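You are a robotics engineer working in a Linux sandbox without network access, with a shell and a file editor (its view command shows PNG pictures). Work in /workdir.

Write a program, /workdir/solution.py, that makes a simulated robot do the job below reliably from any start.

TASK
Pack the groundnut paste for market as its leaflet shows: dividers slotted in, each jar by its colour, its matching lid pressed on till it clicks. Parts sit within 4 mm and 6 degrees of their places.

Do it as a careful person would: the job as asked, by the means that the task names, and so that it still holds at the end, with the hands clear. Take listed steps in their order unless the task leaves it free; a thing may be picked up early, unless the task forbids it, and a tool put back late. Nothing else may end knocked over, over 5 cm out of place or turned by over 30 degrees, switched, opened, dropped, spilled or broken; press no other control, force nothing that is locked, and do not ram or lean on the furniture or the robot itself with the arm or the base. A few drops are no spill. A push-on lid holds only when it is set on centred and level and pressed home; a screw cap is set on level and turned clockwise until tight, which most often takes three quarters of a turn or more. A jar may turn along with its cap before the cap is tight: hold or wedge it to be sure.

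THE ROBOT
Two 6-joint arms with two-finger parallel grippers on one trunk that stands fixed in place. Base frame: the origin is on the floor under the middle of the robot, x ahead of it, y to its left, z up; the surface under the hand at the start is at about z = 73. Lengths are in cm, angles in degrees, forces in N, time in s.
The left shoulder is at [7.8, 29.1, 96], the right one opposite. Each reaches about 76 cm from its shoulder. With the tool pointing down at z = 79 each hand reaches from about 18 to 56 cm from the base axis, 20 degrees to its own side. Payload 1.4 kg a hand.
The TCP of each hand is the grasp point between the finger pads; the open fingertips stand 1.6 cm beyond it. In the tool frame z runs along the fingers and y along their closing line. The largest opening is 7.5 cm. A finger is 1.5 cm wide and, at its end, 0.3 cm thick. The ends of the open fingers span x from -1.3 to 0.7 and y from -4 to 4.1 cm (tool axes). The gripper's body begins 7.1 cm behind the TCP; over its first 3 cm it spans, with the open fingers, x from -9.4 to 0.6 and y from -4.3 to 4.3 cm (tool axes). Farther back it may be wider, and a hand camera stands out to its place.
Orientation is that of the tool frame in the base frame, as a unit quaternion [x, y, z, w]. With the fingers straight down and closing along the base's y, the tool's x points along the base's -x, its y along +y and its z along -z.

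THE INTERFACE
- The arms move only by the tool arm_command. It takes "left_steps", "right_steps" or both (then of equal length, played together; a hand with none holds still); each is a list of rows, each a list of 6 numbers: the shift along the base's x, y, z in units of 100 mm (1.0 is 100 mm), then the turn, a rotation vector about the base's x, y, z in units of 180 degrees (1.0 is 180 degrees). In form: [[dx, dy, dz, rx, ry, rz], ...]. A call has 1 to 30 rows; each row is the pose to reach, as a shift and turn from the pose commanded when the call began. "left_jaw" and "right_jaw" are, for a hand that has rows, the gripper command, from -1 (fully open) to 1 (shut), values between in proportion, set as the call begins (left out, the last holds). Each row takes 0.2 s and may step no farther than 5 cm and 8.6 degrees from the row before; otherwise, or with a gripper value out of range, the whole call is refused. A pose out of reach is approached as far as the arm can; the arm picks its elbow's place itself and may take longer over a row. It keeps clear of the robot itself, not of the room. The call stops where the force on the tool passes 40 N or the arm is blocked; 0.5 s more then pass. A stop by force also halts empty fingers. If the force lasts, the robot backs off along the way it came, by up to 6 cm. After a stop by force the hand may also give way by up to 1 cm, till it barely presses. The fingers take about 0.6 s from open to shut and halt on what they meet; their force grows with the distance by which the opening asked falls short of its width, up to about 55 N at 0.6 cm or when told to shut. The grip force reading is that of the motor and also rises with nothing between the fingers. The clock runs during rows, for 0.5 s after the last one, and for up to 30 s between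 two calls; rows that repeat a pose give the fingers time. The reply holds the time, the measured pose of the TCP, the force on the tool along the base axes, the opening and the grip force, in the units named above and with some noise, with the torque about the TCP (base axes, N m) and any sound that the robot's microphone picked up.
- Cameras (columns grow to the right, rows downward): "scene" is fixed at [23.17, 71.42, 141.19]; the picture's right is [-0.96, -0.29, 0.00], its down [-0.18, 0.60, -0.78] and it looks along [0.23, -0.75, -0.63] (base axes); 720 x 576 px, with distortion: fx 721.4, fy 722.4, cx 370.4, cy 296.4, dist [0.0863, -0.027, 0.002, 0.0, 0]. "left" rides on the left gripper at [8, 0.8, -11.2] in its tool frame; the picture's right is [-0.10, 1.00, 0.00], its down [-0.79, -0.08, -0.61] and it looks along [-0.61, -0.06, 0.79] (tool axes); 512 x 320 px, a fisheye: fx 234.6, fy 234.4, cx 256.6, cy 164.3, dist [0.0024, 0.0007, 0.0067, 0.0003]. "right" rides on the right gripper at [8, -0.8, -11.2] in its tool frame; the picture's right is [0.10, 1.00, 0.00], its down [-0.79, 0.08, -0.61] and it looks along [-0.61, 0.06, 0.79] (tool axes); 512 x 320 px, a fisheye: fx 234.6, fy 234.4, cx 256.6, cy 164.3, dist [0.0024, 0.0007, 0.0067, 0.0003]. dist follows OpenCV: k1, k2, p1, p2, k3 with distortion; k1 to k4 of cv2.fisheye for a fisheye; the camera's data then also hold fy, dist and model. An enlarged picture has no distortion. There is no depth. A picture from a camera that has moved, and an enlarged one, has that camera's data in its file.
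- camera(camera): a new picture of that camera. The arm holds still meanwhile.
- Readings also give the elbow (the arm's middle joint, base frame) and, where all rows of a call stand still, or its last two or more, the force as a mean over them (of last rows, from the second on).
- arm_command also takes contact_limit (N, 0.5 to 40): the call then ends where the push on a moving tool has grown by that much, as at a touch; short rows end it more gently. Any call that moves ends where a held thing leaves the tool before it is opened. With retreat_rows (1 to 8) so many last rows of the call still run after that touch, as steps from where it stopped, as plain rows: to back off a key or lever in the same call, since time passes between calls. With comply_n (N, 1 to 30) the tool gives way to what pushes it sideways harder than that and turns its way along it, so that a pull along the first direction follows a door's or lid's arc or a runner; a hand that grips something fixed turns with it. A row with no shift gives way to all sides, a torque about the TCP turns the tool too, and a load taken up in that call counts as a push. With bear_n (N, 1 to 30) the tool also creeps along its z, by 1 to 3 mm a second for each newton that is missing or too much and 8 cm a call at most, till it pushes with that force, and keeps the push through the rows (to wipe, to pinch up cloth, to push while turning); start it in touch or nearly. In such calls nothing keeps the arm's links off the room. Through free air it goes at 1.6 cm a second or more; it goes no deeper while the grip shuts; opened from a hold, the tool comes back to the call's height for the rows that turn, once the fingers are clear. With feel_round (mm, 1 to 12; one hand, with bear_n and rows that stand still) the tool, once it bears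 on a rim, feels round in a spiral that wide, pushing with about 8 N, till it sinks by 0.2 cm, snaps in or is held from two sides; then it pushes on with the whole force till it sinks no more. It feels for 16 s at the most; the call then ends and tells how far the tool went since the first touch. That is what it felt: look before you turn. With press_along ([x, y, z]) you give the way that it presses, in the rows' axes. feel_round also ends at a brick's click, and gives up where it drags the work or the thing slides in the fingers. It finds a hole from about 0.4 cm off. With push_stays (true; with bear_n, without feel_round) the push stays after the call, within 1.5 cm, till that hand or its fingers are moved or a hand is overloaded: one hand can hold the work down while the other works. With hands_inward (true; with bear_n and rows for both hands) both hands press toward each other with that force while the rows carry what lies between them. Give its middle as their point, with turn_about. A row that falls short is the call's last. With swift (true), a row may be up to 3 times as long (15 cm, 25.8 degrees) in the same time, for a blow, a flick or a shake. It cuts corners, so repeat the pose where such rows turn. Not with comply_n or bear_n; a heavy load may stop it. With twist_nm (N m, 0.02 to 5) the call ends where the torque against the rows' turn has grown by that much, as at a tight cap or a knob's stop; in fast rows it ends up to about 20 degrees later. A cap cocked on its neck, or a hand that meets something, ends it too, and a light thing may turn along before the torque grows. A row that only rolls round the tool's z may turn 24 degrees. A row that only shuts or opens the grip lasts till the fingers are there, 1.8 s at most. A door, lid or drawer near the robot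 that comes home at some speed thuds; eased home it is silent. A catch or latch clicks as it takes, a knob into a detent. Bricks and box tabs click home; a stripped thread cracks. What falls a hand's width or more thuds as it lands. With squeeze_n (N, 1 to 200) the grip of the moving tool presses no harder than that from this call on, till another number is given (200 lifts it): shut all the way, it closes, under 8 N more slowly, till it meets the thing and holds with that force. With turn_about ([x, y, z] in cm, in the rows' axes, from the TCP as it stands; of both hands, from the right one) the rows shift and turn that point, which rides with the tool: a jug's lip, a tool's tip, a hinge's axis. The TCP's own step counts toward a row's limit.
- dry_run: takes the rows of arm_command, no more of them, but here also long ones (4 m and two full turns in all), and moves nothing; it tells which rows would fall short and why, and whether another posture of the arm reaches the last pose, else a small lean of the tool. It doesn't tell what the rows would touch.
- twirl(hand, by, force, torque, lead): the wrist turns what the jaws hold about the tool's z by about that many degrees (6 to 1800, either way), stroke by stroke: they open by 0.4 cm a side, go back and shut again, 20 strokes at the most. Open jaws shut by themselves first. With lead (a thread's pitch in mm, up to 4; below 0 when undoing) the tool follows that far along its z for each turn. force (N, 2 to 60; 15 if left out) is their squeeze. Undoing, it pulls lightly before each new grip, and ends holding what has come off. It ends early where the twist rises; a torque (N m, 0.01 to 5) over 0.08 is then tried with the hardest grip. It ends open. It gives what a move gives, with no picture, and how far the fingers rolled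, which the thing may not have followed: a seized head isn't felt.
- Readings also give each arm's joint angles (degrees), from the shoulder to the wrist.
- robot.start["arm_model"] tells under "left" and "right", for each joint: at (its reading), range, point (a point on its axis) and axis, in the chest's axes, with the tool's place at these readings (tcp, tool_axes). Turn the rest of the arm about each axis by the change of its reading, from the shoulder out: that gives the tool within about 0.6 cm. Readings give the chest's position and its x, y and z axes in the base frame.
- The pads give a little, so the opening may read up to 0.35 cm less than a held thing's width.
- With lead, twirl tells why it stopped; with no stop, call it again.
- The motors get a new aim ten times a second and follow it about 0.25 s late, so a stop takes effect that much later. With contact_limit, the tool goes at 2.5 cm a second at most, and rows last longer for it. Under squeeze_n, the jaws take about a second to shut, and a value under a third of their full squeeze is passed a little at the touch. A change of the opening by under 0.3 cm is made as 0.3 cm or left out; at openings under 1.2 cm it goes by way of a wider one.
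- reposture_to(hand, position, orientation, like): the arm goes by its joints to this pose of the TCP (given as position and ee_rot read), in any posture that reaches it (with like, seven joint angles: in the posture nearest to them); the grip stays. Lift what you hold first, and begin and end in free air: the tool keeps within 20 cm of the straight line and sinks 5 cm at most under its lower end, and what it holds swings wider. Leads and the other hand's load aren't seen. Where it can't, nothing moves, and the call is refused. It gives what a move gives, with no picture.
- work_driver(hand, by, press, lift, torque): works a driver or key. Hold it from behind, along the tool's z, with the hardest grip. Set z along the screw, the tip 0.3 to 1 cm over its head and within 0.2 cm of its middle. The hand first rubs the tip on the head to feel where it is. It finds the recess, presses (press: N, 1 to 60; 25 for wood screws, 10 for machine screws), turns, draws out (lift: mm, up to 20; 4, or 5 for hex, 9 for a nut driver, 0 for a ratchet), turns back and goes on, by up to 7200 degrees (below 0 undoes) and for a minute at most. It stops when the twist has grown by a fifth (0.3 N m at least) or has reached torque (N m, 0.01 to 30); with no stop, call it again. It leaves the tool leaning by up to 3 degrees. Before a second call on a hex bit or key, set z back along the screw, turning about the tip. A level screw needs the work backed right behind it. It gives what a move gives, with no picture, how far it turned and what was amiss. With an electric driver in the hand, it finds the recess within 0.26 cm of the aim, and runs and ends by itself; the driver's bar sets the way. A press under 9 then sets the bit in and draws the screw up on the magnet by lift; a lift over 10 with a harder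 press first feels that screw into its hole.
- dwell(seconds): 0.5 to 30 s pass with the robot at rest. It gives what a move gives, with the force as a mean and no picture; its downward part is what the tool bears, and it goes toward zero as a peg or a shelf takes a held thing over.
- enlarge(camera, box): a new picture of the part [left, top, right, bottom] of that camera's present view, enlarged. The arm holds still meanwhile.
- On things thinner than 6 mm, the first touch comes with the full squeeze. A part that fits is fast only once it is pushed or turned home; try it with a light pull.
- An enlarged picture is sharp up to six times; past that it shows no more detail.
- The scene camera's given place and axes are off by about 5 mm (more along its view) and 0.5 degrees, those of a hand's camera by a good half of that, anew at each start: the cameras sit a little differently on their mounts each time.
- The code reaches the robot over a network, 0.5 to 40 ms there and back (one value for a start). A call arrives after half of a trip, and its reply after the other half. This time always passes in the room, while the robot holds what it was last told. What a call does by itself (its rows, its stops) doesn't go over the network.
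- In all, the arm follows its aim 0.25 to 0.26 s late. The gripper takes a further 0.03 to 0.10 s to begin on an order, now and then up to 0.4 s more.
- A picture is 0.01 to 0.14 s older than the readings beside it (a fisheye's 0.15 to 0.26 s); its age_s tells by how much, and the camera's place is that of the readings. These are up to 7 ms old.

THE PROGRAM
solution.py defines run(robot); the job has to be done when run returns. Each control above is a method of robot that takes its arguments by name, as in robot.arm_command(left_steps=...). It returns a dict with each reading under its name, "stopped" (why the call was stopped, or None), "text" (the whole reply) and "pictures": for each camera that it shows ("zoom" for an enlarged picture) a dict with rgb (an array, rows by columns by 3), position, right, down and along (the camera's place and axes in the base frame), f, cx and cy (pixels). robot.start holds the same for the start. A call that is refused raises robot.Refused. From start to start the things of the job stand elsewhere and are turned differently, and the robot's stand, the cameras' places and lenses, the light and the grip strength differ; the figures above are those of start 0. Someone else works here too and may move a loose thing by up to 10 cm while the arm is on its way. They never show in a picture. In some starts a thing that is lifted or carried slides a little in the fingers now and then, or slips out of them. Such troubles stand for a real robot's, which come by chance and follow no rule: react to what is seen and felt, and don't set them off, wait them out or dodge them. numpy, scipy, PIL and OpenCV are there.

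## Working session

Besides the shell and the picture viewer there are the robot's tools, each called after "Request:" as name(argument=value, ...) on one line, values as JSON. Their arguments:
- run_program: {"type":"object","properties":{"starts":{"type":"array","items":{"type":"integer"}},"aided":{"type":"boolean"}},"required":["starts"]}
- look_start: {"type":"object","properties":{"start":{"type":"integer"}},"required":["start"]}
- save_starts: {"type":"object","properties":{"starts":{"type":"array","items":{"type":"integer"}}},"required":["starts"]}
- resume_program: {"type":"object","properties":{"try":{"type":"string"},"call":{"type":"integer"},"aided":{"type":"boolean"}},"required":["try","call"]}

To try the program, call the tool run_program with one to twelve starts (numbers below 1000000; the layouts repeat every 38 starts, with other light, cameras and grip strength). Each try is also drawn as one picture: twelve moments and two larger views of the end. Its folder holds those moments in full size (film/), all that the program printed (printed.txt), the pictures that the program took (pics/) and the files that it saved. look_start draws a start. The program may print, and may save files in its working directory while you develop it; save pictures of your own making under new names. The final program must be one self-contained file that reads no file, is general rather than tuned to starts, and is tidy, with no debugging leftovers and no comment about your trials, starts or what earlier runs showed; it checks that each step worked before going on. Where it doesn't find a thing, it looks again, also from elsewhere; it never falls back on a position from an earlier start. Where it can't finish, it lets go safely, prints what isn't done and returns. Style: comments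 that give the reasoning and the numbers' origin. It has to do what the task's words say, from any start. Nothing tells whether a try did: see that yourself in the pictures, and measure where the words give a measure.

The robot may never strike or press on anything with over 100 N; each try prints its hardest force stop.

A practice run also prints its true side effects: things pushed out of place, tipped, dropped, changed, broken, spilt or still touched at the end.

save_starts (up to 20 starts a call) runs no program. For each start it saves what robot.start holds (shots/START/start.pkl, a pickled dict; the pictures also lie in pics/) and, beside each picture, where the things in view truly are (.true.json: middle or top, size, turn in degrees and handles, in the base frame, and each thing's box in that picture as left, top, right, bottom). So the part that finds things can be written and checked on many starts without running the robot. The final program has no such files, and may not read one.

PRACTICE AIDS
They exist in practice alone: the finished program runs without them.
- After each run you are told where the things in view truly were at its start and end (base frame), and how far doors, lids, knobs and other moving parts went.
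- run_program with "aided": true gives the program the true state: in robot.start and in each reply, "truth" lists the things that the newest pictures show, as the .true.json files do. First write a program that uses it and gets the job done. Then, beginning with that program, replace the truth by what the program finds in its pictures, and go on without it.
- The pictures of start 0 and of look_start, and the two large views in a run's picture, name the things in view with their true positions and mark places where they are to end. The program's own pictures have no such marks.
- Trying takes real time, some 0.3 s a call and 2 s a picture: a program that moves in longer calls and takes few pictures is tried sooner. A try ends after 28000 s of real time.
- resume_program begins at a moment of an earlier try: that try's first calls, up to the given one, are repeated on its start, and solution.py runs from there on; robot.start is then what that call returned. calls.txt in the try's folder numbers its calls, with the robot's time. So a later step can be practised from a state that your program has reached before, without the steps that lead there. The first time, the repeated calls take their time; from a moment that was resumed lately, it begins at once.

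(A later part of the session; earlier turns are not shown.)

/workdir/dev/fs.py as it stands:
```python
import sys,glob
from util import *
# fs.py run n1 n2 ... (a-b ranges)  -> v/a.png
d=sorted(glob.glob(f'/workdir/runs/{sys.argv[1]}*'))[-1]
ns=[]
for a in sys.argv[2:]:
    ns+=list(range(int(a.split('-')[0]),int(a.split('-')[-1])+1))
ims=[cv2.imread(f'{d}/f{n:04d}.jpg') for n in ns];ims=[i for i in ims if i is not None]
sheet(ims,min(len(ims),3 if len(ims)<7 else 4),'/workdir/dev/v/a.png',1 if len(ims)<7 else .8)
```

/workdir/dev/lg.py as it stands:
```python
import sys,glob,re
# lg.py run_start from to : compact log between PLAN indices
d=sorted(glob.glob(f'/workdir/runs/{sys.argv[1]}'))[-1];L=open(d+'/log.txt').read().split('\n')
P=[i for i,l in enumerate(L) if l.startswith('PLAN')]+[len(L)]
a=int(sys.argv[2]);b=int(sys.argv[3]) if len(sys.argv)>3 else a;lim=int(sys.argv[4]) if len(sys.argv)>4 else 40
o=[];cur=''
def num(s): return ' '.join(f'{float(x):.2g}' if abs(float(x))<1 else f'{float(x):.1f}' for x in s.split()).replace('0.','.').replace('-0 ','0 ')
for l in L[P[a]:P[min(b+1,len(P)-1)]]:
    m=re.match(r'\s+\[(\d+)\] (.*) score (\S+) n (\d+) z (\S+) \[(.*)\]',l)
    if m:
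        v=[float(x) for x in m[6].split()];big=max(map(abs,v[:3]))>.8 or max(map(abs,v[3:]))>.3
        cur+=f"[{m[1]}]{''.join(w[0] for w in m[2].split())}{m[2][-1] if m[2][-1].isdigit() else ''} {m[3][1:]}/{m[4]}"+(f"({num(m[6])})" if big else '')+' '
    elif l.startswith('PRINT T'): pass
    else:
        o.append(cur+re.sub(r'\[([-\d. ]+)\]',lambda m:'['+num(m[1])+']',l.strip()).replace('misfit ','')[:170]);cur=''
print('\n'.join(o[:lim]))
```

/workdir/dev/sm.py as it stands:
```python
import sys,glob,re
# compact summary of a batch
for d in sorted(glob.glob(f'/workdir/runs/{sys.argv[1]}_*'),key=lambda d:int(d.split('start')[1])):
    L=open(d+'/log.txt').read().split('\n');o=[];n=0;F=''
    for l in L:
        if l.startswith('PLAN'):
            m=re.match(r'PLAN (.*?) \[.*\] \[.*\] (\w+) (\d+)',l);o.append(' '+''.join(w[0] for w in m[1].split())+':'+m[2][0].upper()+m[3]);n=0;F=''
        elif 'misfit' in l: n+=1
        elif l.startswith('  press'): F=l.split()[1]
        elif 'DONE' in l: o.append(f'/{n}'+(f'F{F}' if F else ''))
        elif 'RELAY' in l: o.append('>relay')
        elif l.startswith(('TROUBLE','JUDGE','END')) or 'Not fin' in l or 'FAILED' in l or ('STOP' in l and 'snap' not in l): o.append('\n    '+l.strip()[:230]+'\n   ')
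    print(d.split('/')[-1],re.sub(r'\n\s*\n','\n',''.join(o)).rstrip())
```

Request:
run_program(starts=[0,1,2,4,5,7], aided=true)

```text
start 0: the program ran to its end; ended at 1052 s after 564 calls; force stops 0; side effects: pc lid crunchy0 is still touched; picture: runs/027_start0/film.png
truly, at the start (base frame, cm): market crate middle [51.3, 2.2, 75.3], turned -89.0 degrees; long divider middle [37.0, 2.7, 75.6], turned -72.0 degrees; short divider middle [29.0, 0.0, 75.6], turned -72.0 degrees; short divider middle [33.0, 1.4, 75.6], turned -72.0 degrees; smooth paste jar middle [61.7, 19.0, 76.1], turned -107.0 degrees; smooth paste jar middle [51.1, 30.3, 76.1], turned 172.0 degrees; smooth paste jar middle [37.3, 16.7, 76.1], turned -86.0 degrees; crunchy paste jar middle [63.3, 27.7, 76.1], turned 46.0 degrees; crunchy paste jar middle [51.9, 17.4, 76.1], turned -91.0 degrees; crunchy paste jar middle [39.0, 26.3, 76.1], turned -55.0 degrees; jar lid middle [61.2, -25.3, 73.8], turned 93.0 degrees; jar lid middle [53.5, -14.3, 73.8], turned -56.0 degrees; jar lid middle [38.3, -29.6, 73.8], turned -174.0 degrees; jar lid middle [63.3, -14.6, 73.8], turned 36.0 degrees; jar lid middle [46.6, -25.4, 73.8], turned 96.0 degrees; jar lid middle [36.2, -14.7, 73.8], turned -122.0 degrees
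truly, at the end (base frame, cm): market crate middle [49.1, 3.6, 75.3], turned -88.0 degrees; long divider middle [49.1, 3.6, 75.6], turned -88.0 degrees; short divider middle [49.2, 0.3, 75.6], turned 2.0 degrees; short divider middle [48.9, 7.0, 75.6], turned 2.0 degrees; smooth paste jar middle [45.7, 10.1, 76.9], turned -143.0 degrees; smooth paste jar middle [46.2, 3.9, 76.9], turned 148.0 degrees; smooth paste jar middle [46.0, -3.1, 76.9], turned -101.0 degrees; crunchy paste jar middle [52.5, -3.0, 76.9], turned 13.0 degrees; crunchy paste jar middle [52.4, 10.3, 76.9], turned -78.0 degrees; crunchy paste jar middle [25.5, -37.8, 98.2], turned -110.0 degrees; jar lid middle [61.2, -25.3, 73.8], turned 93.0 degrees; jar lid middle [53.5, -14.3, 73.8], turned -56.0 degrees; jar lid middle [38.3, -29.6, 73.8], turned -174.0 degrees; jar lid middle [26.8, -37.8, 100.6], turned 24.0 degrees; jar lid middle [52.5, -3.0, 79.6], turned 100.0 degrees; jar lid middle [36.2, -14.7, 73.8], turned -122.0 degrees
Trouble: the crate is not where it was.
Trouble: the red jar is not where it was.
Trouble: the red jar is not where it was.
Trouble: the red jar is not where it was.
Trouble: the red jar is not where it was.
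Trouble: the red jar is not where it was.
Not finished: a red lid could not be packed.

start 1: the program ran to its end; ended at 1337 s after 680 calls; force stops 0; side effects: pc lid smooth0 is still touched; picture: runs/027_start1/film.png
truly, at the start (base frame, cm): market crate middle [51.5, -8.5, 75.3], turned -90.0 degrees; long divider middle [38.1, -6.8, 75.6], turned -104.0 degrees; short divider middle [29.9, -4.8, 75.6], turned -104.0 degrees; short divider middle [34.0, -5.8, 75.6], turned -104.0 degrees; smooth paste jar middle [56.3, 7.3, 76.1], turned -15.0 degrees; smooth paste jar middle [47.0, 16.6, 76.1], turned -83.0 degrees; smooth paste jar middle [36.6, 7.9, 76.1], turned 12.0 degrees; crunchy paste jar middle [65.2, 14.3, 76.1], turned -107.0 degrees; crunchy paste jar middle [46.9, 9.1, 76.1], turned 95.0 degrees; crunchy paste jar middle [38.3, 17.9, 76.1], turned -64.0 degrees; jar lid middle [68.7, -39.6, 73.8], turned 142.0 degrees; jar lid middle [48.1, -24.1, 73.8], turned 166.0 degrees; jar lid middle [32.3, -34.4, 73.8], turned 100.0 degrees; jar lid middle [60.2, -25.8, 73.8], turned 70.0 degrees; jar lid middle [56.2, -36.2, 73.8], turned 14.0 degrees; jar lid middle [36.0, -22.2, 73.8], turned 1.0 degrees
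truly, at the end (base frame, cm): market crate middle [44.1, -8.8, 75.3], turned -85.0 degrees; long divider middle [44.1, -8.9, 75.6], turned -85.0 degrees; short divider middle [44.4, -12.1, 75.6], turned -175.0 degrees; short divider middle [43.9, -5.5, 75.6], turned -175.0 degrees; smooth paste jar middle [41.5, -15.7, 76.9], turned -29.0 degrees; smooth paste jar middle [40.6, -9.1, 76.9], turned -118.0 degrees; smooth paste jar middle [24.1, -37.4, 97.3], turned -52.0 degrees; crunchy paste jar middle [46.9, -1.8, 76.9], turned -141.0 degrees; crunchy paste jar middle [48.0, -15.1, 76.9], turned 100.0 degrees; crunchy paste jar middle [47.5, -8.5, 76.9], turned -138.0 degrees; jar lid middle [26.0, -37.5, 99.2], turned -164.0 degrees; jar lid middle [48.1, -24.1, 73.8], turned 166.0 degrees; jar lid middle [41.5, -15.7, 79.6], turned 108.0 degrees; jar lid middle [46.9, -1.8, 79.6], turned 58.0 degrees; jar lid middle [48.0, -15.1, 79.6], turned 15.0 degrees; jar lid middle [47.5, -8.5, 79.6], turned 7.0 degrees
Trouble: the right arm was stopped: stopped in row 11 (right hand): the arm was blocked; the commanded pose is now the measured one.
Trouble: the right arm was stopped: stopped in row 11 (right hand): the arm was blocked; the commanded pose is now the measured one.
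Trouble: the yellow jar is not where it was.
Trouble: the yellow jar is not where it was.
Trouble: the yellow jar is not where it was.
Trouble: the yellow jar is not where it was.
Not finished: a yellow lid could not be packed.

start 2: the program ran to its end; ended at 926 s after 477 calls; force stops 0; side effects: pc crunchy0 is still touched; picture: runs/027_start2/film.png
truly, at the start (base frame, cm): market crate middle [55.8, -10.1, 75.3], turned -89.0 degrees; long divider middle [45.2, -8.3, 75.6], turned -89.0 degrees; short divider middle [36.8, -8.4, 75.6], turned -89.0 degrees; short divider middle [41.0, -8.3, 75.6], turned -89.0 degrees; smooth paste jar middle [67.3, 6.6, 76.1], turned -162.0 degrees; smooth paste jar middle [55.5, 17.1, 76.1], turned -84.0 degrees; smooth paste jar middle [42.0, 7.7, 76.1], turned -59.0 degrees; crunchy paste jar middle [69.7, 16.1, 76.1], turned -168.0 degrees; crunchy paste jar middle [58.8, 8.0, 76.1], turned -75.0 degrees; crunchy paste jar middle [46.4, 16.7, 76.1], turned -51.0 degrees; jar lid middle [68.7, -34.7, 73.8], turned 174.0 degrees; jar lid middle [55.8, -26.2, 73.8], turned -1.0 degrees; jar lid middle [40.5, -34.0, 73.8], turned -1.0 degrees; jar lid middle [68.9, -23.6, 73.8], turned -20.0 degrees; jar lid middle [58.6, -33.9, 73.8], turned 94.0 degrees; jar lid middle [38.6, -23.2, 73.8], turned 176.0 degrees
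truly, at the end (base frame, cm): market crate middle [49.9, -12.2, 75.3], turned -100.0 degrees; long divider middle [49.8, -12.2, 75.6], turned -100.0 degrees; short divider middle [50.4, -9.0, 75.6], turned 170.0 degrees; short divider middle [49.3, -15.5, 75.6], turned 170.0 degrees; smooth paste jar middle [67.3, 6.6, 76.1], turned -162.0 degrees; smooth paste jar middle [55.5, 17.1, 76.1], turned -84.0 degrees; smooth paste jar middle [42.0, 7.7, 76.1], turned -59.0 degrees; crunchy paste jar middle [24.4, 36.9, 101.0], turned 155.0 degrees; crunchy paste jar middle [54.0, -5.9, 76.9], turned -107.0 degrees; crunchy paste jar middle [51.7, -19.4, 76.9], turned -77.0 degrees; jar lid middle [68.7, -34.7, 73.8], turned 174.0 degrees; jar lid middle [55.5, -26.7, 73.8], turned 5.0 degrees; jar lid middle [40.5, -34.0, 73.8], turned -1.0 degrees; jar lid middle [68.9, -23.6, 73.8], turned -20.0 degrees; jar lid middle [58.6, -33.9, 73.8], turned 94.0 degrees; jar lid middle [38.6, -23.2, 73.8], turned 176.0 degrees
Trouble: the crate is not where it was.
Trouble: the crate is not where it was.
Trouble: the crate is not where it was.
Trouble: the crate is not where it was.
Trouble: the red jar sticks 0.7 cm over its place.
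Trouble: the crate is not where it was.
Not finished: a red jar could not be packed.

start 4: the program ran to its end; ended at 1232 s after 657 calls; force stops 0; side effects: pc lid crunchy0 is still touched; picture: runs/027_start4/film.png
truly, at the start (base frame, cm): market crate middle [46.5, 11.5, 75.3], turned -90.0 degrees; long divider middle [34.4, 13.2, 75.6], turned -102.0 degrees; short divider middle [26.1, 14.9, 75.6], turned -102.0 degrees; short divider middle [30.2, 14.1, 75.6], turned -102.0 degrees; smooth paste jar middle [58.6, 28.1, 76.1], turned 115.0 degrees; smooth paste jar middle [44.8, 36.9, 76.1], turned -91.0 degrees; smooth paste jar middle [36.3, 29.0, 76.1], turned -64.0 degrees; crunchy paste jar middle [54.1, 36.6, 76.1], turned -106.0 degrees; crunchy paste jar middle [49.4, 28.3, 76.1], turned -14.0 degrees; crunchy paste jar middle [26.1, 28.3, 76.1], turned -68.0 degrees; jar lid middle [64.5, -18.6, 73.8], turned 176.0 degrees; jar lid middle [53.2, -9.3, 73.8], turned -47.0 degrees; jar lid middle [24.2, -10.8, 73.8], turned -23.0 degrees; jar lid middle [59.1, 2.6, 73.8], turned -121.0 degrees; jar lid middle [43.0, -11.2, 73.8], turned 36.0 degrees; jar lid middle [29.0, -2.3, 73.8], turned 78.0 degrees
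truly, at the end (base frame, cm): market crate middle [43.8, 13.5, 75.3], turned -91.0 degrees; long divider middle [43.8, 13.5, 75.6], turned -91.0 degrees; short divider middle [43.7, 10.2, 75.6], turned -1.0 degrees; short divider middle [43.8, 16.8, 75.6], turned -1.0 degrees; smooth paste jar middle [40.1, 6.6, 76.9], turned 72.0 degrees; smooth paste jar middle [40.2, 13.5, 76.9], turned -127.0 degrees; smooth paste jar middle [40.6, 20.1, 76.9], turned -105.0 degrees; crunchy paste jar middle [47.3, 6.6, 76.9], turned -142.0 degrees; crunchy paste jar middle [24.2, -37.6, 97.0], turned -91.0 degrees; crunchy paste jar middle [47.3, 20.1, 76.9], turned -74.0 degrees; jar lid middle [64.5, -18.6, 73.8], turned 176.0 degrees; jar lid middle [53.2, -9.3, 73.8], turned -47.0 degrees; jar lid middle [24.2, -10.8, 73.8], turned -23.0 degrees; jar lid middle [26.0, -37.6, 99.1], turned -141.0 degrees; jar lid middle [43.0, -11.2, 73.8], turned 36.0 degrees; jar lid middle [47.3, 20.1, 79.6], turned 119.0 degrees
Trouble: the yellow jar is not where it was.
Trouble: the crate is not where it was.
Trouble: the crate is not where it was.
Trouble: the crate is not where it was.
Trouble: the crate is not where it was.
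Trouble: the crate is not where it was.
Trouble: the right arm was stopped: stopped in row 11 (right hand): the arm was blocked; the commanded pose is now the measured one.
Not finished: a red lid could not be packed.

start 5: the program ran to its end; ended at 1008 s after 532 calls; force stops 0; side effects: pc lid crunchy0 is still touched; picture: runs/027_start5/film.png
truly, at the start (base frame, cm): market crate middle [51.5, 11.5, 75.3], turned -90.0 degrees; long divider middle [39.1, 12.9, 75.6], turned -102.0 degrees; short divider middle [30.9, 14.7, 75.6], turned -102.0 degrees; short divider middle [35.0, 13.8, 75.6], turned -102.0 degrees; smooth paste jar middle [64.4, 24.3, 76.1], turned -116.0 degrees; smooth paste jar middle [49.5, 36.9, 76.1], turned -85.0 degrees; smooth paste jar middle [38.6, 27.5, 76.1], turned -88.0 degrees; crunchy paste jar middle [58.6, 34.0, 76.1], turned -145.0 degrees; crunchy paste jar middle [47.4, 28.5, 76.1], turned -72.0 degrees; crunchy paste jar middle [37.5, 35.5, 76.1], turned -109.0 degrees; jar lid middle [62.8, -13.7, 73.8], turned -1.0 degrees; jar lid middle [51.5, -8.3, 73.8], turned -63.0 degrees; jar lid middle [36.0, -16.7, 73.8], turned -104.0 degrees; jar lid middle [62.9, -5.5, 73.8], turned -85.0 degrees; jar lid middle [49.3, -19.4, 73.8], turned 155.0 degrees; jar lid middle [34.8, -5.3, 73.8], turned 40.0 degrees
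truly, at the end (base frame, cm): market crate middle [50.9, 12.5, 75.3], turned -84.0 degrees; long divider middle [50.8, 12.5, 75.6], turned -84.0 degrees; short divider middle [50.5, 15.8, 75.6], turned 6.0 degrees; short divider middle [51.2, 9.3, 75.6], turned 6.0 degrees; smooth paste jar middle [46.9, 18.9, 76.9], turned -149.0 degrees; smooth paste jar middle [47.9, 5.6, 76.9], turned -120.0 degrees; smooth paste jar middle [47.6, 12.4, 76.9], turned -111.0 degrees; crunchy paste jar middle [24.0, -37.7, 98.4], turned 167.0 degrees; crunchy paste jar middle [53.8, 19.3, 76.9], turned -113.0 degrees; crunchy paste jar middle [54.5, 12.9, 76.9], turned -154.0 degrees; jar lid middle [62.8, -13.7, 73.8], turned -1.0 degrees; jar lid middle [51.5, -8.3, 73.8], turned -63.0 degrees; jar lid middle [36.0, -16.7, 73.8], turned -104.0 degrees; jar lid middle [26.1, -37.7, 100.1], turned -114.0 degrees; jar lid middle [49.3, -19.4, 73.8], turned 155.0 degrees; jar lid middle [34.8, -5.3, 73.8], turned 40.0 degrees
Trouble: the right arm was stopped: stopped in row 11 (right hand): the arm was blocked; the commanded pose is now the measured one.
Trouble: the right arm was stopped: stopped in row 11 (right hand): the arm was blocked; the commanded pose is now the measured one.
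Trouble: the crate is not where it was.
Not finished: the crate is not where it was.

start 7: the program ran to its end; ended at 1476 s after 790 calls; force stops 0; side effects: pc lid crunchy0 is still touched; picture: runs/027_start7/film.png
truly, at the start (base frame, cm): market crate middle [56.2, -9.5, 75.3], turned -90.0 degrees; long divider middle [41.6, -7.7, 75.6], turned -99.0 degrees; short divider middle [33.2, -6.5, 75.6], turned -99.0 degrees; short divider middle [37.4, -7.1, 75.6], turned -99.0 degrees; smooth paste jar middle [64.2, 6.5, 76.1], turned 8.0 degrees; smooth paste jar middle [62.0, 16.4, 76.1], turned -86.0 degrees; smooth paste jar middle [44.6, 7.6, 76.1], turned -73.0 degrees; crunchy paste jar middle [71.9, 21.5, 76.1], turned 112.0 degrees; crunchy paste jar middle [55.1, 6.3, 76.1], turned -100.0 degrees; crunchy paste jar middle [36.1, 15.4, 76.1], turned -68.0 degrees; jar lid middle [63.3, -30.0, 73.8], turned -71.0 degrees; jar lid middle [53.3, -27.2, 73.8], turned -4.0 degrees; jar lid middle [45.7, -36.6, 73.8], turned -178.0 degrees; jar lid middle [68.6, -14.7, 73.8], turned -168.0 degrees; jar lid middle [55.6, -39.2, 73.8], turned -84.0 degrees; jar lid middle [42.0, -26.7, 73.8], turned 122.0 degrees
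truly, at the end (base frame, cm): market crate middle [50.4, -8.8, 75.3], turned -97.0 degrees; long divider middle [50.4, -8.8, 75.6], turned -97.0 degrees; short divider middle [50.8, -5.6, 75.6], turned 173.0 degrees; short divider middle [50.1, -12.0, 75.6], turned 173.0 degrees; smooth paste jar middle [46.2, -14.6, 76.9], turned -28.0 degrees; smooth paste jar middle [47.1, -8.3, 76.9], turned -127.0 degrees; smooth paste jar middle [47.9, -1.7, 76.9], turned -83.0 degrees; crunchy paste jar middle [53.6, -9.0, 76.9], turned 107.0 degrees; crunchy paste jar middle [54.3, -3.0, 76.9], turned -119.0 degrees; crunchy paste jar middle [53.2, -15.6, 76.9], turned -81.0 degrees; jar lid middle [63.3, -30.0, 73.8], turned -71.0 degrees; jar lid middle [53.3, -27.2, 73.8], turned -4.0 degrees; jar lid middle [45.7, -36.6, 73.8], turned -178.0 degrees; jar lid middle [26.5, -38.0, 100.2], turned 132.0 degrees; jar lid middle [55.6, -39.2, 73.8], turned -84.0 degrees; jar lid middle [42.0, -26.7, 73.8], turned 122.0 degrees
Trouble: the crate is not where it was.
Trouble: the yellow jar sticks 0.6 cm over its place.
Trouble: the crate is not where it was.
Trouble: the crate is not where it was.
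Trouble: the crate is not where it was.
Trouble: the crate is not where it was.
Trouble: the crate is not where it was.
Trouble: the red lid does not go on its jar.
Not finished: a red lid could not be packed.
```

```bash
cd /workdir/dev; python3 sm.py 027 | cut -c1-260; cat reach.out
```

```text
027_start0  ld:L26/5 sd:L19/6 sd:L12/6 rj:L32/6 rj:L26/7 rj:L19/6 yj:L19/7 yj:L26/6 yj:L19/6 rl:R26/7F20 rl:R32
    TROUBLE the crate is not where it was [('advance', 1693), ('cap', 1640), ('look', 1493), ('sight_crate', 976)] call 495
    TROUBLE the red jar is not where it was [('cap', 1623), ('arrive', 1506), ('look', 1500), ('sight', 995)] call 547
    TROUBLE the red jar is not where it was [('cap', 1623), ('arrive', 1506), ('look', 1500), ('sight', 995)] call 550
    TROUBLE the red jar is not where it was [('cap', 1623), ('arrive', 1506), ('look', 1500), ('sight', 995)] call 553
    TROUBLE the red jar is not where it was [('cap', 1623), ('arrive', 1506), ('look', 1500), ('sight', 995)] call 556
    TROUBLE the red jar is not where it was [('cap', 1623), ('arrive', 1506), ('look', 1500), ('sight', 995)] call 559
    PRINT Not finished: a red lid could not be packed.
    JUDGE 9  l0/-1 s0/-1 s1/-1 j1/-1 j6/-1! j0/-1 j2/-1 j2/-1 l2/-1
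    END calls 564 clock 1051.9 real 1085 cpu 143
027_start1  ld:R12/9 sd:R12/6 sd:R12/6 rj:L37/8 rj:R26/7 rj:R37/9 yj:L32/5 yj:R12/5 yj:L19/5 rl:R12/6F20 rl:R12/6F25 rl:R19/6F15 yl:R12/6F15 yl:R49
    TROUBLE the right arm was stopped: stopped in row 11 (right hand): the arm was blocked; the commanded pose is now the measured one [('bear', 1522), ('bear', 889), ('_p', 1793), ('play', 840)] call 641
    SOUND/STOP [] stopped in row 11 (right hand): the arm was blocked; the commanded pose is now the measured one 1303.7 call 658
    TROUBLE the right arm was stopped: stopped in row 11 (right hand): the arm was blocked; the commanded pose is now the measured one [('bear', 1522), ('bear', 889), ('_p', 1793), ('play', 840)] call 658
    TROUBLE the yellow jar is not where it was [('arrive', 1508), ('lower', 1518), ('look', 1500), ('sight', 995)] call 665
    TROUBLE the yellow jar is not where it was [('cap', 1623), ('arrive', 1506), ('look', 1500), ('sight', 995)] call 669
    TROUBLE the yellow jar is not where it was [('cap', 1623), ('arrive', 1506), ('look', 1500), ('sight', 995)] call 672
    TROUBLE the yellow jar is not where it was [('cap', 1623), ('arrive', 1506), ('look', 1500), ('sight', 995)] call 675
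    PRINT Not finished: a yellow lid could not be packed.
    JUDGE 12  l1/-1 s0/-1 s1/-1 j1/-1 j2/-1 j2/-1 j0/-1 j1/-1 l1/-1 l2/-1 l0/-1 l1/-1
    END calls 680 clock 1337.4 real 1291 cpu 135
027_start2  ld:R37/9 sd:R19/8 sd:R12/8 rj:L37/8 rj:R41/9 rj:L61
    TROUBLE the crate is not where it was [('hover', 1512), ('lower', 1518), ('look', 1493), ('sight_crate', 976)] call 328
    TROUBLE the crate is not where it was [('hover', 1512), ('lower', 1518), ('look', 1493), ('sight_crate', 976)] call 361
    TROUBLE the crate is not where it was [('hover', 1512), ('lower', 1518), ('look', 1493), ('sight_crate', 976)] call 392
    TROUBLE the crate is not where it was [('hover', 1512), ('lower', 1518), ('look', 1493), ('sight_crate', 976)] call 424
    TROUBLE the red jar sticks 0.7 cm over its place [('pack', 1728), ('advance', 1695), ('stand_in', 1616), ('centre', 1603)] call 461
    TROUBLE the crate is not where it was [('hover', 1512), ('lower', 1518), ('look', 1493), ('sight_crate', 976)] call 472
    PRINT Not finished: a red jar could not be packed.
    JUDGE 5  l1/-1 s1/-1 s1/-1 j5/-1! j3/-1
    END calls 477 clock 925.8 real 870 cpu 118
027_start4  ld:L12/5 sd:L12/6 sd:L12/6 rj:L5/5 rj:L12/5 rj:L19/5 yj:L19
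    TROUBLE the yellow jar is not where it was [('pack', 1728), ('advance', 1687), ('take', 1402), ('sight', 995)] call 277
    yj:L19/5 yj:L12/6 yj:L19/5 rl:L12/6F20 rl:R37
    TROUBLE the crate is not where it was [('cap', 1626), ('lower', 1518), ('look', 1493), ('sight_crate', 976)] call 459
    TROUBLE the crate is not where it was [('cap', 1626), ('lower', 1518), ('look', 1493), ('sight_crate', 976)] call 521
    TROUBLE the crate is not where it was [('cap', 1626), ('lower', 1518), ('look', 1493), ('sight_crate', 976)] call 553
    TROUBLE the crate is not where it was [('hover', 1512), ('lower', 1518), ('look', 1493), ('sight_crate', 976)] call 584
    TROUBLE the crate is not where it was [('hover', 1512), ('lower', 1518), ('look', 1493), ('sight_crate', 976)] call 614
    TROUBLE the right arm was stopped: stopped in row 11 (right hand): the arm was blocked; the commanded pose is now the measured one [('bear', 1522), ('bear', 889), ('_p', 1793), ('play', 840)] call 651
    PRINT Not finished: a red lid could not be packed.
    JUDGE 9  l0/-1 s0/-1 s1/-1 j5/-1! j3/-1 j1/-1 j4/-1! j1/-1 l1/-1
    END calls 657 clock 1232.0 real 1259 cpu 163
027_start5  ld:L12/7 sd:L12/6 sd:L12/6 rj:L19/6 rj:L12/5 rj:L12/5 yj:L32/6 yj:L12/5 yj:L12/5 rl:R37
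    TROUBLE the right arm was stopped: stopped in row 11 (right hand): the arm was blocked; the commanded pose is now the measured one [('bear', 1522), ('bear', 889), ('_p', 1793), ('play', 840)] call 442
    SOUND/STOP [] stopped in row 11 (right hand): the arm was blocked; the commanded pose is now the measured one 876.6 call 461
    TROUBLE the right arm was stopped: stopped in row 11 (right hand): the arm was blocked; the commanded pose is now the measured one [('bear', 1522), ('bear', 889), ('_p', 1793), ('play', 840)] call 461
    TROUBLE the crate is not where it was [('hover', 1512), ('lower', 1518), ('look', 1493), ('sight_crate', 976)] call 477
    PRINT Not finished: the crate is not where it was.
    JUDGE 8  l1/-1 s1/-1 s1/-1 j2/-1 j4/-1! j2/-1 j3/-1 j3/-1
    END calls 532 clock 1008.3 real 1071 cpu 137
027_start7  ld:R26/5 sd:R19/8 sd:R12/6 rj:L37/6 rj:L49
    TROUBLE the crate is not where it was [('centre', 1597), ('lower', 1518), ('look', 1493), ('sight_crate', 976)] call 257
   /16 rj:R19/5 yj:R19/5 yj:L26
    TROUBLE the yellow jar sticks 0.6 cm over its place [('pack', 1728), ('advance', 1695), ('stand_in', 1616), ('centre', 1603)] call 419
   /10 yj:L37/6 rl:R45
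    TROUBLE the crate is not where it was [('arrive', 1508), ('lower', 1518), ('look', 1493), ('sight_crate', 976)] call 512
    TROUBLE the crate is not where it was [('cap', 1623), ('arrive', 1506), ('look', 1493), ('sight_crate', 976)] call 545
    TROUBLE the crate is not where it was [('hover', 1512), ('lower', 1518), ('look', 1493), ('sight_crate', 976)] call 602
    TROUBLE the crate is not where it was [('hover', 1512), ('lower', 1518), ('look', 1493), ('sight_crate', 976)] call 641
    TROUBLE the crate is not where it was [('cap', 1626), ('lower', 1518), ('look', 1493), ('sight_crate', 976)] call 700
    TROUBLE the red lid does not go on its jar [('pack', 1728), ('advance', 1693), ('cap', 1630)] call 785
    PRINT Not finished: a red lid could not be packed.
    JUDGE 9  l0/-1 s1/-1 s1/-1 j4/-1! j1/-1 j1/-1 j2/-1 j4/-1! j4/-1!
    END calls 790 clock 1476.1 real 1484 cpu 190
 0 (51,2,-89) n17 l:L5R5 s:L5R5,L5R5 j:L26,L5,L5R26,L26,L5R45,L5R45 l:R19,L45R5,L49R5,R26,L53R5,L19R5 | L5R12 L5R26,L19R12 L19R37,L26R32,L32R26,L5R26,L12R19,L19R5
 1 (52,-8,-90) n17 l:L5R5 s:L5R5,L5R5 j:L19R37,L5R37,L5R5,L32,L5R26,L5R26 l:R37,R5,L53R5,R19,R5,L32R5 | L26R5 L26R5,L37R5 L32R26,L37R19,L49R12,L19R12,L26R5,L37R5
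 2 (56,-10,-89) n17 l:L5R5 s:L5R5,L5R5 j:L45R61,L5R53,L5R12,L41,L26R41,L5R37 l:R37,R5,R5,R37,R12,L37R5 | R12 L37R12,R12 L37R32,L49R26,L57R26,L26R19,L37R12,L45R5
 3 (49,2,-93) n17 l:L5R5 s:L5R5,L5R5 j:L26,L5R53,L5R26,L5,L5R41,L5R45 l:R5,L26R5,L37R5,L45R5,L53R5,L12R5 | L5R5 L5R19,L12R5 L12R32,L19R26,L26R19,L5R26,L5R12,L19R5
 4 (46,12,-90) n17 l:L5R5 s:L5R5,L5R5 j:L19,L5,L5R45,L5,L5,L5R37 l:R32,L32R5,L5R5,L32R37,L19R5,L5R5 | L5R19 L5R37,L5R19 L5R45,L5R32,L12R26,L5R37,L5R26,L5R12
 5 (52,12,-90) n17 l:L5R5 s:L5R5,L5R12 j:L32,L5,L5R45,L19,L5,L5 l:R26,L32R5,L19R5,L49R32,L41R5,L5R5 | L5R32 L5,L5R32 L12R53,L19R41,L26R32,L5R41,L5R32,L5R26
 6 (40,12,-87) n17 l:L5R5 s:L5R5,L5R5 j:L12R45,L5,L5R32,L5,L5R49,L5R49 l:L41R5,L5R5,L5R5,L32R19,L19R5,L5R5 | L5R5 L5R26,L5R5 L5R37,L5R26,L5R19,L5R26,L5R19,L5R5
 7 (56,-10,-90) n17 l:L5R5 s:L5R5,L5R5 j:L37R53,L26R65,L5R19,L45,L19R32,L5R19 l:R26,R5,R5,R41,R5,L45R5 | L49R19 L37R19,R12 L37R32,L49R26,L57R26,L26R19,L37R12,L45R5
 8 (45,12,-89) n17 l:L5R5 s:L5R5,L5R5 j:L19,L5,L5R37,L19,L5R61,L5R57 l:R19,L19R5,L12R5,L45R26,L32R5,L5R5 | L5R19 L5R37,L5R19 L5R41,L5R32,L5R26,L5R32,L5R26,L5R12
 9 (56,2,-90) n17 l:L5R5 s:L5R5,L5R5 j:L37,L5,L5R32,L53,L5R41,L5R45 l:R49,L49R5,L37R5,R32,R26,L12R5 | L32R37 L19R32,L26R26 L32R45,L37R37,L41R32,L19R37,L26R26,L32R19
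10 (50,5,-92) n17 l:L5R5 s:L5R5,L5R5 j:L26,L5,L5R37,L26,L5R61,L5R32 l:R41,L32R5,L19R5,L45R19,L49R5,L5R5 | L5R12 L5R26,L5R12 L12R37,L19R32,L26R19,L5R32,L5R19,L12R5
11 (50,2,1) n17 l:L5R5 s:L5R5,L5R5 j:L26R61,L5,L5R32,L26,L5,L5R45 l:R19,L5R5,L5R5,L41R5,L32R5,L5R5 | L5R5 L5R12,L26R32 L5R19,L12R26,L26R37,L5R5,L19R19,L32R32
12 (52,11,-89) n17 l:L5R5 s:L5R5,L5R5 j:L19,L5,L5R45,L26,L5R61,L5 l:R32,L19R5,L26R5,R37,L37R5,L5R5 | L5R32 L5,L5R32 L5R53,L19R41,L26R32,L5R41,L5R32,L5R19
13 (56,7,-87) n17 l:L5R5 s:L5R5,L5R5 j:L49,L37,L5R32,L37,L5,L5 l:R45,L45R5,L37R5,R49,R19,L26R5 | L12R45 L12R41,L19R26 L26R53,L26R41,L37R37,L5R41,L19R32,L26R26
14 (49,12,-89) n17 l:L5R5 s:L5R5,L5R5 j:L5,L5,L5R45,L5,L5R57,L5 l:R19,L26R5,L5R5,L41R26,L19R5,L5R5 | L5R26 L5,L5R26 L5R49,L5R37,L19R32,L5R41,L5R32,L5R19
15 (61,-1,174) n17 l:L5R5 s:L5R5,L5R5 j:L32,L5,L5R32,L32,L5R45,L5R45 l:R41,R5,L41R5,R26,R5,L26R5 | L26R26 --,R41 L57R45,L41R32,L32R26,L49R57,L37R41,L26R32
16 (48,-9,-97) n17 l:L5R5 s:L5R5,L5R5 j:L19R41,L5R32,L5R5,L5,L5R26,L5R12 l:R19,R5,L49R5,R5,R5,L32R5 | L19R5 L19R5,L32R5 L26R19,L32R5,L41R5,L12R5,L26R5,L32R5
17 (46,-8,-90) n17 l:L5R5 s:L5R5,L5R5 j:L37R37,L5R49,L5R5,L26R45,L5R26,L5R5 l:R5,R5,R5,R5,R5,L26R5 | L12R5 L12R5,L26R5 L19R19,L32R5,L41R5,L5R5,L19R5,L32R5
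18 (55,6,-90) n17 l:L5R5 s:L5R5,L5R5 j:L45,L5,L5R32,L26,L5R53,L5R53 l:R53,R49,L37R5,R26,R19,L26R5 | L12R37 L12R41,L19R26 L19R49,L26R41,L32R32,L5R37,L12R32,L19R19
19 (46,-8,-90) n17 l:L5R5 s:L5R5,L5R5 j:L45R32,L5R49,L5R5,L26R45,L5R26,L5R26 l:R19,R5,L41R5,R5,R5,L12R5 | L12R5 L12R5,L26R5 L19R19,L32R5,L41R5,L5R5,L19R5,L32R5
20 (46,6,-90) n17 l:L5R5 s:L5R5,L5R5 j:L19,L5R65,L5R37,L5,L5R41,L5R57 l:R19,L26R5,L5R5,L32R41,L32R5,L5R5 | L5R5 L5R26,L5R12 L5R37,L5R26,L19R19,L5R26,L5R19,L5R5
21 (45,6,-95) n17 l:L5R5 s:L5R5,L5R5 j:L5R57,L5,L5R37,L26,L5R41,L5R57 l:R19,L19R5,L32R5,L32R5,L45R5,L5R5 | L5R5 L5R19,L5R5 L5R32,L5R26,L19R12,L5R26,L5R12,L5R5
22 (42,-4,-90) n17 l:L5R5 s:L5R5,L5R5 j:L5R37,L5R37,L5R5,L5,L5R26,L5R5 l:R5,L37R5,L32R5,L32R19,L45R5,L12R5 | L5R5 L5R5,L5R5 L5R12,L12R5,L26R5,L5R5,L5R5,L12R5
23 (52,2,-90) n17 l:L5R5 s:L5R5,L5R5 j:L26R61,L5,L5R26,L19,L5R41,L5R37 l:R19,L45R5,L37R5,R32,R5,L19R5 | L5R12 L5R26,L19R12 L19R37,L26R32,L32R26,L5R26,L12R19,L26R5
24 (60,4,161) n17 l:L5R5 s:L5R5,L5R5 j:L32,L5,L5R41,L32,L5R53,L5R65 l:--,L37R5,L45R5,R32,R19,L19R5 | L12R57 R49,R32 L45R45,L32R37,L19R26,L45R57,L32R45,L19R37
25 (59,-5,-171) n17 l:L5R5 s:L5R5,L5R5 j:L49,L19,L5R19,L41,L5R26,L19R49 l:R26,R5,R5,R32,R5,L32R5 | L32R12 --,L37R45 L57R41,L45R26,L37R12,L45R45,L37R32,L26R19
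26 (62,6,-90) n17 l:L5R12 s:L5R5,L5R12 j:--,L5,L5R41,L41,L19,L5R61 l:R41,R32,L45R5,--,R5,L32R5 | -- L26,L32R41 L37,L41R53,L45R45,L26R49,L26R41,L32R32
27 (50,2,0) n17 l:L5R5 s:L5R5,L5R5 j:L19R53,L5,L5R26,L19,L5R32,L5R32 l:R5,L26R5,L32R5,R19,L41R5,L12R5 | L5R5 L5R12,L19R32 L5R19,L12R26,L26R37,L5R5,L19R19,L32R32
28 (47,1,-93) n17 l:L5R5 s:L5R5,L5R5 j:L5R49,L5,L5R19,L12,L5R32,L5R37 l:R37,L32R5,L41R5,L45R5,R5,L19R5 | L5R5 L5R12,L5R5 L5R32,L19R19,L26R5,L5R19,L5R5,L12R5
29 (46,-3,-89) n17 l:L5R5 s:L5R5,L5R5 j:L5R37,L5R41,L5R5,L5R65,L5R19,L5R26 l:R12,L45R5,L53R5,R12,R5,L26R5 | L5R5 L5R5,L19R5 L12R19,L26R12,L32R5,L5R5,L5R5,L19R5
30 (57,11,-84) n17 l:L5R12 s:L5R5,L5R5 j:L26,L5,L5R57,L37,L5,L5 l:R45,L37R26,L5R5,R45,L37R5,L5R5 | L12 L12,L19R37 L19R61,L26R53,L32R45,L5R49,L12R37,L19R32
31 (56,6,-90) n17 l:L5R5 s:L5R5,L5R5 j:L37,L5,L5R41,L19,L5R61,L5R49 l:R41,L49R5,L32R5,--,R19,L5R5 | L26R45 L12,L19R32 L26R53,L32R45,L37R37,L5R41,L19R32,L26R26
32 (46,-10,-88) n17 l:L5R5 s:L5R5,L5R5 j:L32R41,L5R32,L5R5,L5,L5R26,L5R5 l:R5,R5,R5,R19,R5,L37R5 | L12R5 L19R5,L32R5 L19R12,L32R5,L41R5,L5R5,L19R5,L32R5
33 (60,6,-85) n17 l:L5R5 s:L5R5,L5R5 j:L37,L5,L5R37,L26,L5,L5R49 l:--,L37R5,L19R5,R41,R5,L26R5 | L41 L26,L32R37 L32R61,L37R53,L45R45,L19R45,L26R37,L32R32
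34 (45,2,-89) n17 l:L5R5 s:L5R5,L5R5 j:L19R53,L5R49,L5R12,L5,L5R32,L5R37 l:R5,L45R5,L37R5,L32R32,L41R5,L19R5 | L5R5 L5R5,L5R5 L5R26,L12R19,L26R5,L5R19,L5R5,L5R5
35 (52,6,-90) n17 l:L5R5 s:L5R5,L5R5 j:L26,L5,L5R26,L32,L5R49,L5R49 l:R5,L37R5,L26R5,L49R37,L45R5,L19R5 | L5R26 L5R32,L12R19 L19R45,L19R37,L26R26,L5R32,L5R26,L19R19
36 (56,-5,-89) n17 l:L5R5 s:L5R5,L5R5 j:L49,L5,L5R32,L41,L26R49,L5R45 l:R45,R5,R5,R37,R5,L19R5 | L37R26 L26R19,L41R12 L32R37,L41R32,L49R26,L19R26,L32R19,L37R12
37 (48,6,-86) n17 l:L5R5 s:L5R5,L5R5 j:L5,L5R65,L5R32,L37,L5R45,L5R53 l:R5,L26R5,L5R5,L41R5,L26R5,L5R5 | L5R12 L5R26,L5R12 L5R37,L12R32,L26R19,L5R26,L5R19,L5R5
```

```bash
cd /workdir/dev; python3 lg.py 027_start5 9 9 45; echo; python3 lg.py 027_start0 10 10 16
```

```text
PLAN red lid [61.7 -5.3] [6.6 3.3] right 37 0.0 54 2.3 call 374
[169]rl .83/53(.03 -.02 0 .43 .39 -.07) [170]yl .76/17(.02 .05 0 .43 -.45 -.15) [171]yl .31/21(-.02 -.1 0 .45 -1.9 -.02) [172]rl .78/47 [173]rl .75/44 take miss [-.27 -.06 -.44]
[174]rl .74/44 take miss [-.18 -.04 -.26]
grip 5.37
[175]hrl .73/37 [176]c0 .66/156 [177]hrl .62/35 [178]rj .54/102 [-.17 -.62 4.1 -.17 -.62 4.1] 1.9 TRUE [-.29 -.51 4.2] tilt 2 dz 0.2 EST [-.19 -.6 4.1] 397
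[179]c0 .86/139 [180]hrl .64/33 [181]rj .57/114 [-.11 .09 4.4 -.11 .09 4.4] 0.7 TRUE [-.21 .3 4.3] tilt 1 dz 0.1 EST [-.11 .08 4.4] 400
[182]c0 .82/151 [183]hrl .57/34 [184]rj .41/67 [-.29 .16 2.2 -.29 .16 2.2] 0.7 TRUE [-.41 .29 2.2] tilt 0 dz -0.0 EST [-.28 .16 2.2] 403
[185]c0 .82/153 [186]hrl .54/31 [-.29 .51 1.1 -.29 .51 1.1] 1.3 TRUE [-.51 .69 1.2] tilt 1 dz 0.1 EST [-.28 .49 1.1] 406
[187]c0 .79/159 [188]hrl .61/41(0 2.8 0 .02 0 -.16) [189]rj .39/60 [.09 -.06 2.0 .09 -.06 2.0] 2.6 TRUE [-.01 .3 2.0] tilt 2 dz 0.3 EST [.08 -.03 2.0] 409
[190]c0 .75/130 [191]hrl .47/25 [-.31 .84 1.2 -.31 .84 1.2] 1.2 TRUE [-.52 1.1 1.2] tilt 0 dz -0.0 EST [-.3 .83 1.2] 412
[192]c0 .74/149 [193]hrl .62/42(0 2.2 0 -.08 0 .01) [194]rj .37/58 [-.11 .09 2.0 -.11 .09 2.0] 2.0 TRUE [-.21 .3 1.9] tilt 2 dz 0.2 EST [-.12 .11 2.0] 415
[195]c1 .66/126 [196]hrl .48/22 [-.36 .7 1.2 -.36 .7 1.2] 1.6 TRUE [-.52 .99 1.2] tilt 0 dz -0.0 EST [-.35 .68 1.2] 418
[197]c0 .63/127 [198]hrl .47/29(0 -3.0 0 -.05 .05 .27) [199]rj .42/30 [-.14 .08 1.4 -.14 .08 1.4] 2.4 TRUE [0 .2 1.6] tilt 2 dz 0.3 EST [-.13 .05 1.4] 421
[200]c0 .61/136 [201]hrl .60/39(0 7.0 0 .02 -.01 -.37) [-.16 -.38 .96 -.16 -.38 .96] 6.3 TRUE [-.1 .2 .95] tilt 5 dz 0.7 EST [-.2 -.3 .96] 424
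[202]c1 .64/99 [203]hrl .64/39(0 1.1 0 -.06 -.02 -.01) [204]rj .44/63 [.59 .41 2.0 .59 .41 2.0] 1.7 TRUE [.28 .91 1.9] tilt 1 dz 0.2 EST [.58 .43 2.0] 427
[205]c0 .63/118 [206]hrl .64/41 [207]rj .38/51 [-.14 .02 2.1 -.14 .02 2.1] 0.6 TRUE [-.31 .59 1.9] tilt 1 dz 0.1 EST [-.14 .02 2.1] 430
[208]c0 .55/110 [209]hrl .49/11 [-.52 .47 1.2 -.52 .47 1.2] 1.3 TRUE [-.62 1.1 1.2] tilt 0 dz -0.0 EST [-.51 .46 1.2] 433
[210]c0 .60/116 [211]hrl .84/30(0 1.4 0 -.14 .02 .05) [212]rj .38/53 [-.14 .01 1.9 -.14 .01 1.9] 1.4 TRUE [-.21 .6 1.9] tilt 2 dz 0.2 EST [-.15 .03 1.9] 436
[213]c0 .57/117 [214]hrl .80/25(0 3.1 0 .04 -.01 -.13) [.08 -.21 .46 .08 -.21 .46] 3.1 TRUE [0 .1 .35] tilt 4 dz 0.5 EST [.07 -.17 .46] 439
press 5 [-1.8, -0.5, 4.6]
press 10 [0.5, -0.6, 10.4]
SOUND/STOP ['heard: snap'] stopped in row 11 (right hand): the arm was blocked; the commanded pose is now the measured one 838.2 call 442
TROUBLE the right arm was stopped: stopped in row 11 (right hand): the arm was blocked; the commanded pose is now the measured one [('bear', 1522), ('bear', 889), ('_p', 
[215]c0 .70/232 [216]hrl .68/44(0 -4.9 0 .02 0 .04) [217]rj .25/44(0 0 0 -.37 .27 .02) [.82 -.29 3.3 .82 -.29 3.3] 2.0 TRUE [.1 -.1 .05] tilt 3 dz 0.3 EST [.84 -.3 3.3] 446
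[218]c0 .70/264 [219]hrl .71/44 [220]rj .21/42(0 0 0 -.27 -.34 .01) [.25 .13 2.9 .25 .13 2.9] 1.5 TRUE [0 0 .05] tilt 0 dz 0.0 EST [.23 .14 2.9] 449
[221]c0 .69/244 [222]hrl .73/45 [223]rj .41/48 [.45 -.16 1.6 .45 -.16 1.6] 0.4 TRUE [0 0 .05] tilt 1 dz 0.2 EST [.45 -.16 1.6] 452
[224]c0 .71/230 [225]hrl .71/43 [226]rj .40/47 [.29 -.1 1.5 .29 -.1 1.5] 0.6 TRUE [.1 0 .05] tilt 1 dz 0.1 EST [.28 -.1 1.5] 455
[227]c0 .70/199 [228]hrl .71/47 [.02 -.09 .2 .02 -.09 .2] 0.2 TRUE [.1 0 .05] tilt 1 dz 0.2 EST [.01 -.09 .2] 458
press 5 [-0.6, 0.5, 2.6]
press 10 [0.5, 0.5, 5.7]
SOUND/STOP [] stopped in row 11 (right hand): the arm was blocked; the commanded pose is now the measured one 876.6 call 461
TROUBLE the right arm was stopped: stopped in row 11 (right hand): the arm was blocked; the commanded pose is now the measured one [('bear', 1522), ('bear', 889), ('_p', 
[229]c0 .73/94(-.03 -.06 -.19 -.12 -.32 -.05) [230]hrl .55/41 [231]rj .27/48(0 0 0 -.44 .04 .03) [.18 -.19 5.1 .18 -.19 5.1] 1.5 TRUE [.29 6.1 5.0] tilt 1 dz 0.1 EST [.19 -.17 5.1] 465
[232]c0 .62/68 [233]hrl .57/36(0 2.6 0 -.05 0 .05) [234]rj .33/53(0 0 0 .98 -.48 .12) [-.15 -1.2 3.4 -.15 -1.2 3.4] 3.5 TRUE [0 .1 .05] tilt 3 dz 0.4 EST [-.14 -1.1 3.4] 468
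[235]c1 .69/87(.08 -1.2 .1 .38 .26 -.18) [236]hrl .77/28(0 -2.0 0 -.1 .01 .22) [237]rj .59/18(0 0 0 1.8 -.61 .25) [-.24 -2.6 .86 -.24 -2.6 .86] 1.1 TRUE [0 -.1 .05] tilt 1 dz 0.2 EST [-.24 -2.6 .86] 471
[238]c1 .52/78(.33 -1.2 .05 .55 -.49 -.12) [239]hrl .84/31(0 6.4 0 .05 -.02 -.27) [240]rj .53/22(0 0 0 1.8 .51 .21) [-.31 -3.7 .94 -.31 -3.7 .94] 8.5 TRUE [-.01 .4 -.05] tilt 8 dz 1.1 EST [-.33 -3.6 .93] 474
[241]c1 .28/34(-.06 .24 2.6 .17 -.12 .61) TROUBLE the crate is not where it was [('hover', 1512), ('lower', 1518), ('look', 1493), ('sight_crate', 976)] call 477
[242]sc .17/379(-2.5 1.4 2.0 -2.1 -1.6 2.4) [243]sc .30/447(-.1 -1.7 -1.3 8.7 .68 .16) [244]sc .62/1069(-1.2 .27 3.2 -.49 2.5 -.02) [245]sc .40/685(2.2 .7 7.7 .1 -.02 -.27) [246]sc .58/1197(.04 -.6 .28 .25 -.62 -.19) [247]sc .58/1197(.01 -.51 4.2 -.22 2.9 -.18) [248]sc .60/1005(-.39 -.58 3.6 -.54 .75 .09) [249]sc .60/995(-.38 -.64 3.7 -.13 -2.6 .09) [250]sc .51/881(-.66 -.03 -.67 -.6 4.1 -.26) [251]sc .50/882(-.59 -.09 -.62 -.36 .48 -.28) [252]sc .13/249(.1 -.76 -.33 .12 1.1 2.2) [253]c0 .32/246(-.08 -.01 1.4 .5 .87 -.09) PRINT Not finished: the crate is not where it was.
JUDGE 8  l1/-1 s1/-1 s1/-1 j2/-1 j4/-1! j2/-1 j3/-1 j3/-1
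END calls 532 clock 1008.3 real 1071 cpu 137


PLAN red lid [62.4 -15.0] [0 3.3] right 32 0.0 15 1.5 call 455
[208]rl .91/62(.01 .03 0 1.1 -.66 -.2) [209]yl .82/19(-.01 .03 0 .23 -.28 .34) [210]yl .73/30(-.1 -.01 0 .39 -.26 .14) [211]rl .85/53 [212]rl .77/50 take miss [.1 .1 .19]
grip 5.4
[213]hrl .71/33 [214]c0 .64/169 [215]hrl .67/37(0 .93 0 .02 -.01 -.09) [216]rj .45/84 [.22 -.87 4.5 .22 -.87 4.5] 2.7 TRUE [.08 -.7 4.5] tilt 2 dz 0.2 EST [.21 -.83 4.5] 471
[217]c0 .57/92 [218]hrl .62/34 [219]rj .41/81 [.17 0 4.2 .17 0 4.2] 0.3 TRUE [0 .1 4.0] tilt 1 dz 0.1 EST [.17 -.01 4.2] 474
[220]c0 .54/69 [221]hrl .60/39(0 -2.0 0 -.08 .02 .2) [222]rj .37/54 [.11 .32 1.9 .11 .32 1.9] 2.4 TRUE [.01 .3 1.9] tilt 1 dz 0.2 EST [.13 .29 1.9] 477
[223]c0 .56/82 [224]hrl .67/45 [225]rj .37/62 [0 .23 2.4 0 .23 2.4] 0.4 TRUE [-.09 .2 2.5] tilt 1 dz 0.1 EST [0 .23 2.4] 480
[226]c0 .50/64 [227]hrl .68/37 [-.15 .34 .77 -.15 .34 .77] 1.0 TRUE [0 0 .85] tilt 1 dz 0.1 EST [-.15 .33 .77] 483
[228]c0 .53/92 [229]hrl .55/38 [230]rj .31/47 [.03 .18 1.9 .03 .18 1.9] 0.7 TRUE [-.09 .3 1.9] tilt 1 dz 0.1 EST [.03 .17 1.9] 486
[231]c0 .47/82 [232]hrl .57/41 [.02 .03 .27 .02 .03 .27] 0.2 TRUE [-.1 0 .25] tilt 2 dz 0.1 EST [.02 .03 .27] 489
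press 5 [4.8, 3.7, 6.2]
press 10 [0.7, -0.6, 9.5]
SOUND/STOP ['heard: snap'] None 923.0 call 492
press 15 [-2.0, -1.6, 13.1]
[233]c0 .45/76 TROUBLE the crate is not where it was [('advance', 1693), ('cap', 1640), ('look', 1493), ('sight_crate', 976)] call 495
[234]sc .57/959(-.65 .18 2.9 .05 .48 -.2) [235]sc .57/947(-.58 .18 -5.0 .05 -3.5 -.2) [236]sc .56/653(.18 .69 -1.1 .16 -.65 -.29) [237]sc .61/1139(.44 -.43 -.4 -.05 -.68 -.33) [238]sc .60/1128(.42 -.38 3.6 -.05 3.1 -.33) [239]sc .58/1086(-.67 .07 -1.1 -.21 -.84 -.07) [240]sc .58/1075(-.62 -.01 -1.0 -.01 -4.2 -.07) [241]sc .58/936(-.7 .78 3.1 .14 .97 -.31) [242]sc .59/944(-.68 .72 -.86 .38 -2.8 -.34) [243]sc .47/861(-.2 -.22 2.9 .11 .21 .06) [244]sc .47/857(-.21 -.15 3.0 .3 4.0 .08) [245]sc .59/943(.31 -.04 3.3 .14 .35 -.56) [246]sc .59/942(.46 .06 3.3 .4 4.0 -.53) [247]sc .61/704(-1.3 1.1 -1.0 -.29 .47 -.16) [248]sc .60/693(-1.3 1.1 -1.0 -.15 4.4 -.16) [249]sc .61/1099(-.18 -.73 -.57 -.12 -.39 -.16) [250]sc .61/1103(-.21 -.68 3.4 -.2 3.2 -.16) [251]sc .14/236(-.22 -2.0 .14 .57 -.11 1.9) [252]sc .15/239(.67 -2.2 4.4 -.18 1.8 .24) [253]c0 .58/292(.11 .06 .07 .05 -.44 -.06) [254]c0 .56/168 [255]hrl .66/33 [256]rj .11/33(0 0 0 .73 .75 .02) TROUBLE the red jar is not where it was [('cap', 1623), ('arrive', 1506), ('look', 1500), ('sight', 995)] call 547
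```

```bash
cd /workdir/dev; python3 fs.py 027_start5 182 183 184 185 186 205 206 207 208 213 214 215; cp v/a.png v/b.png; python3 fs.py 027_start0 214 217 220 223 226 228 231 233 237 253 254 256
```

```text
(no output)
```

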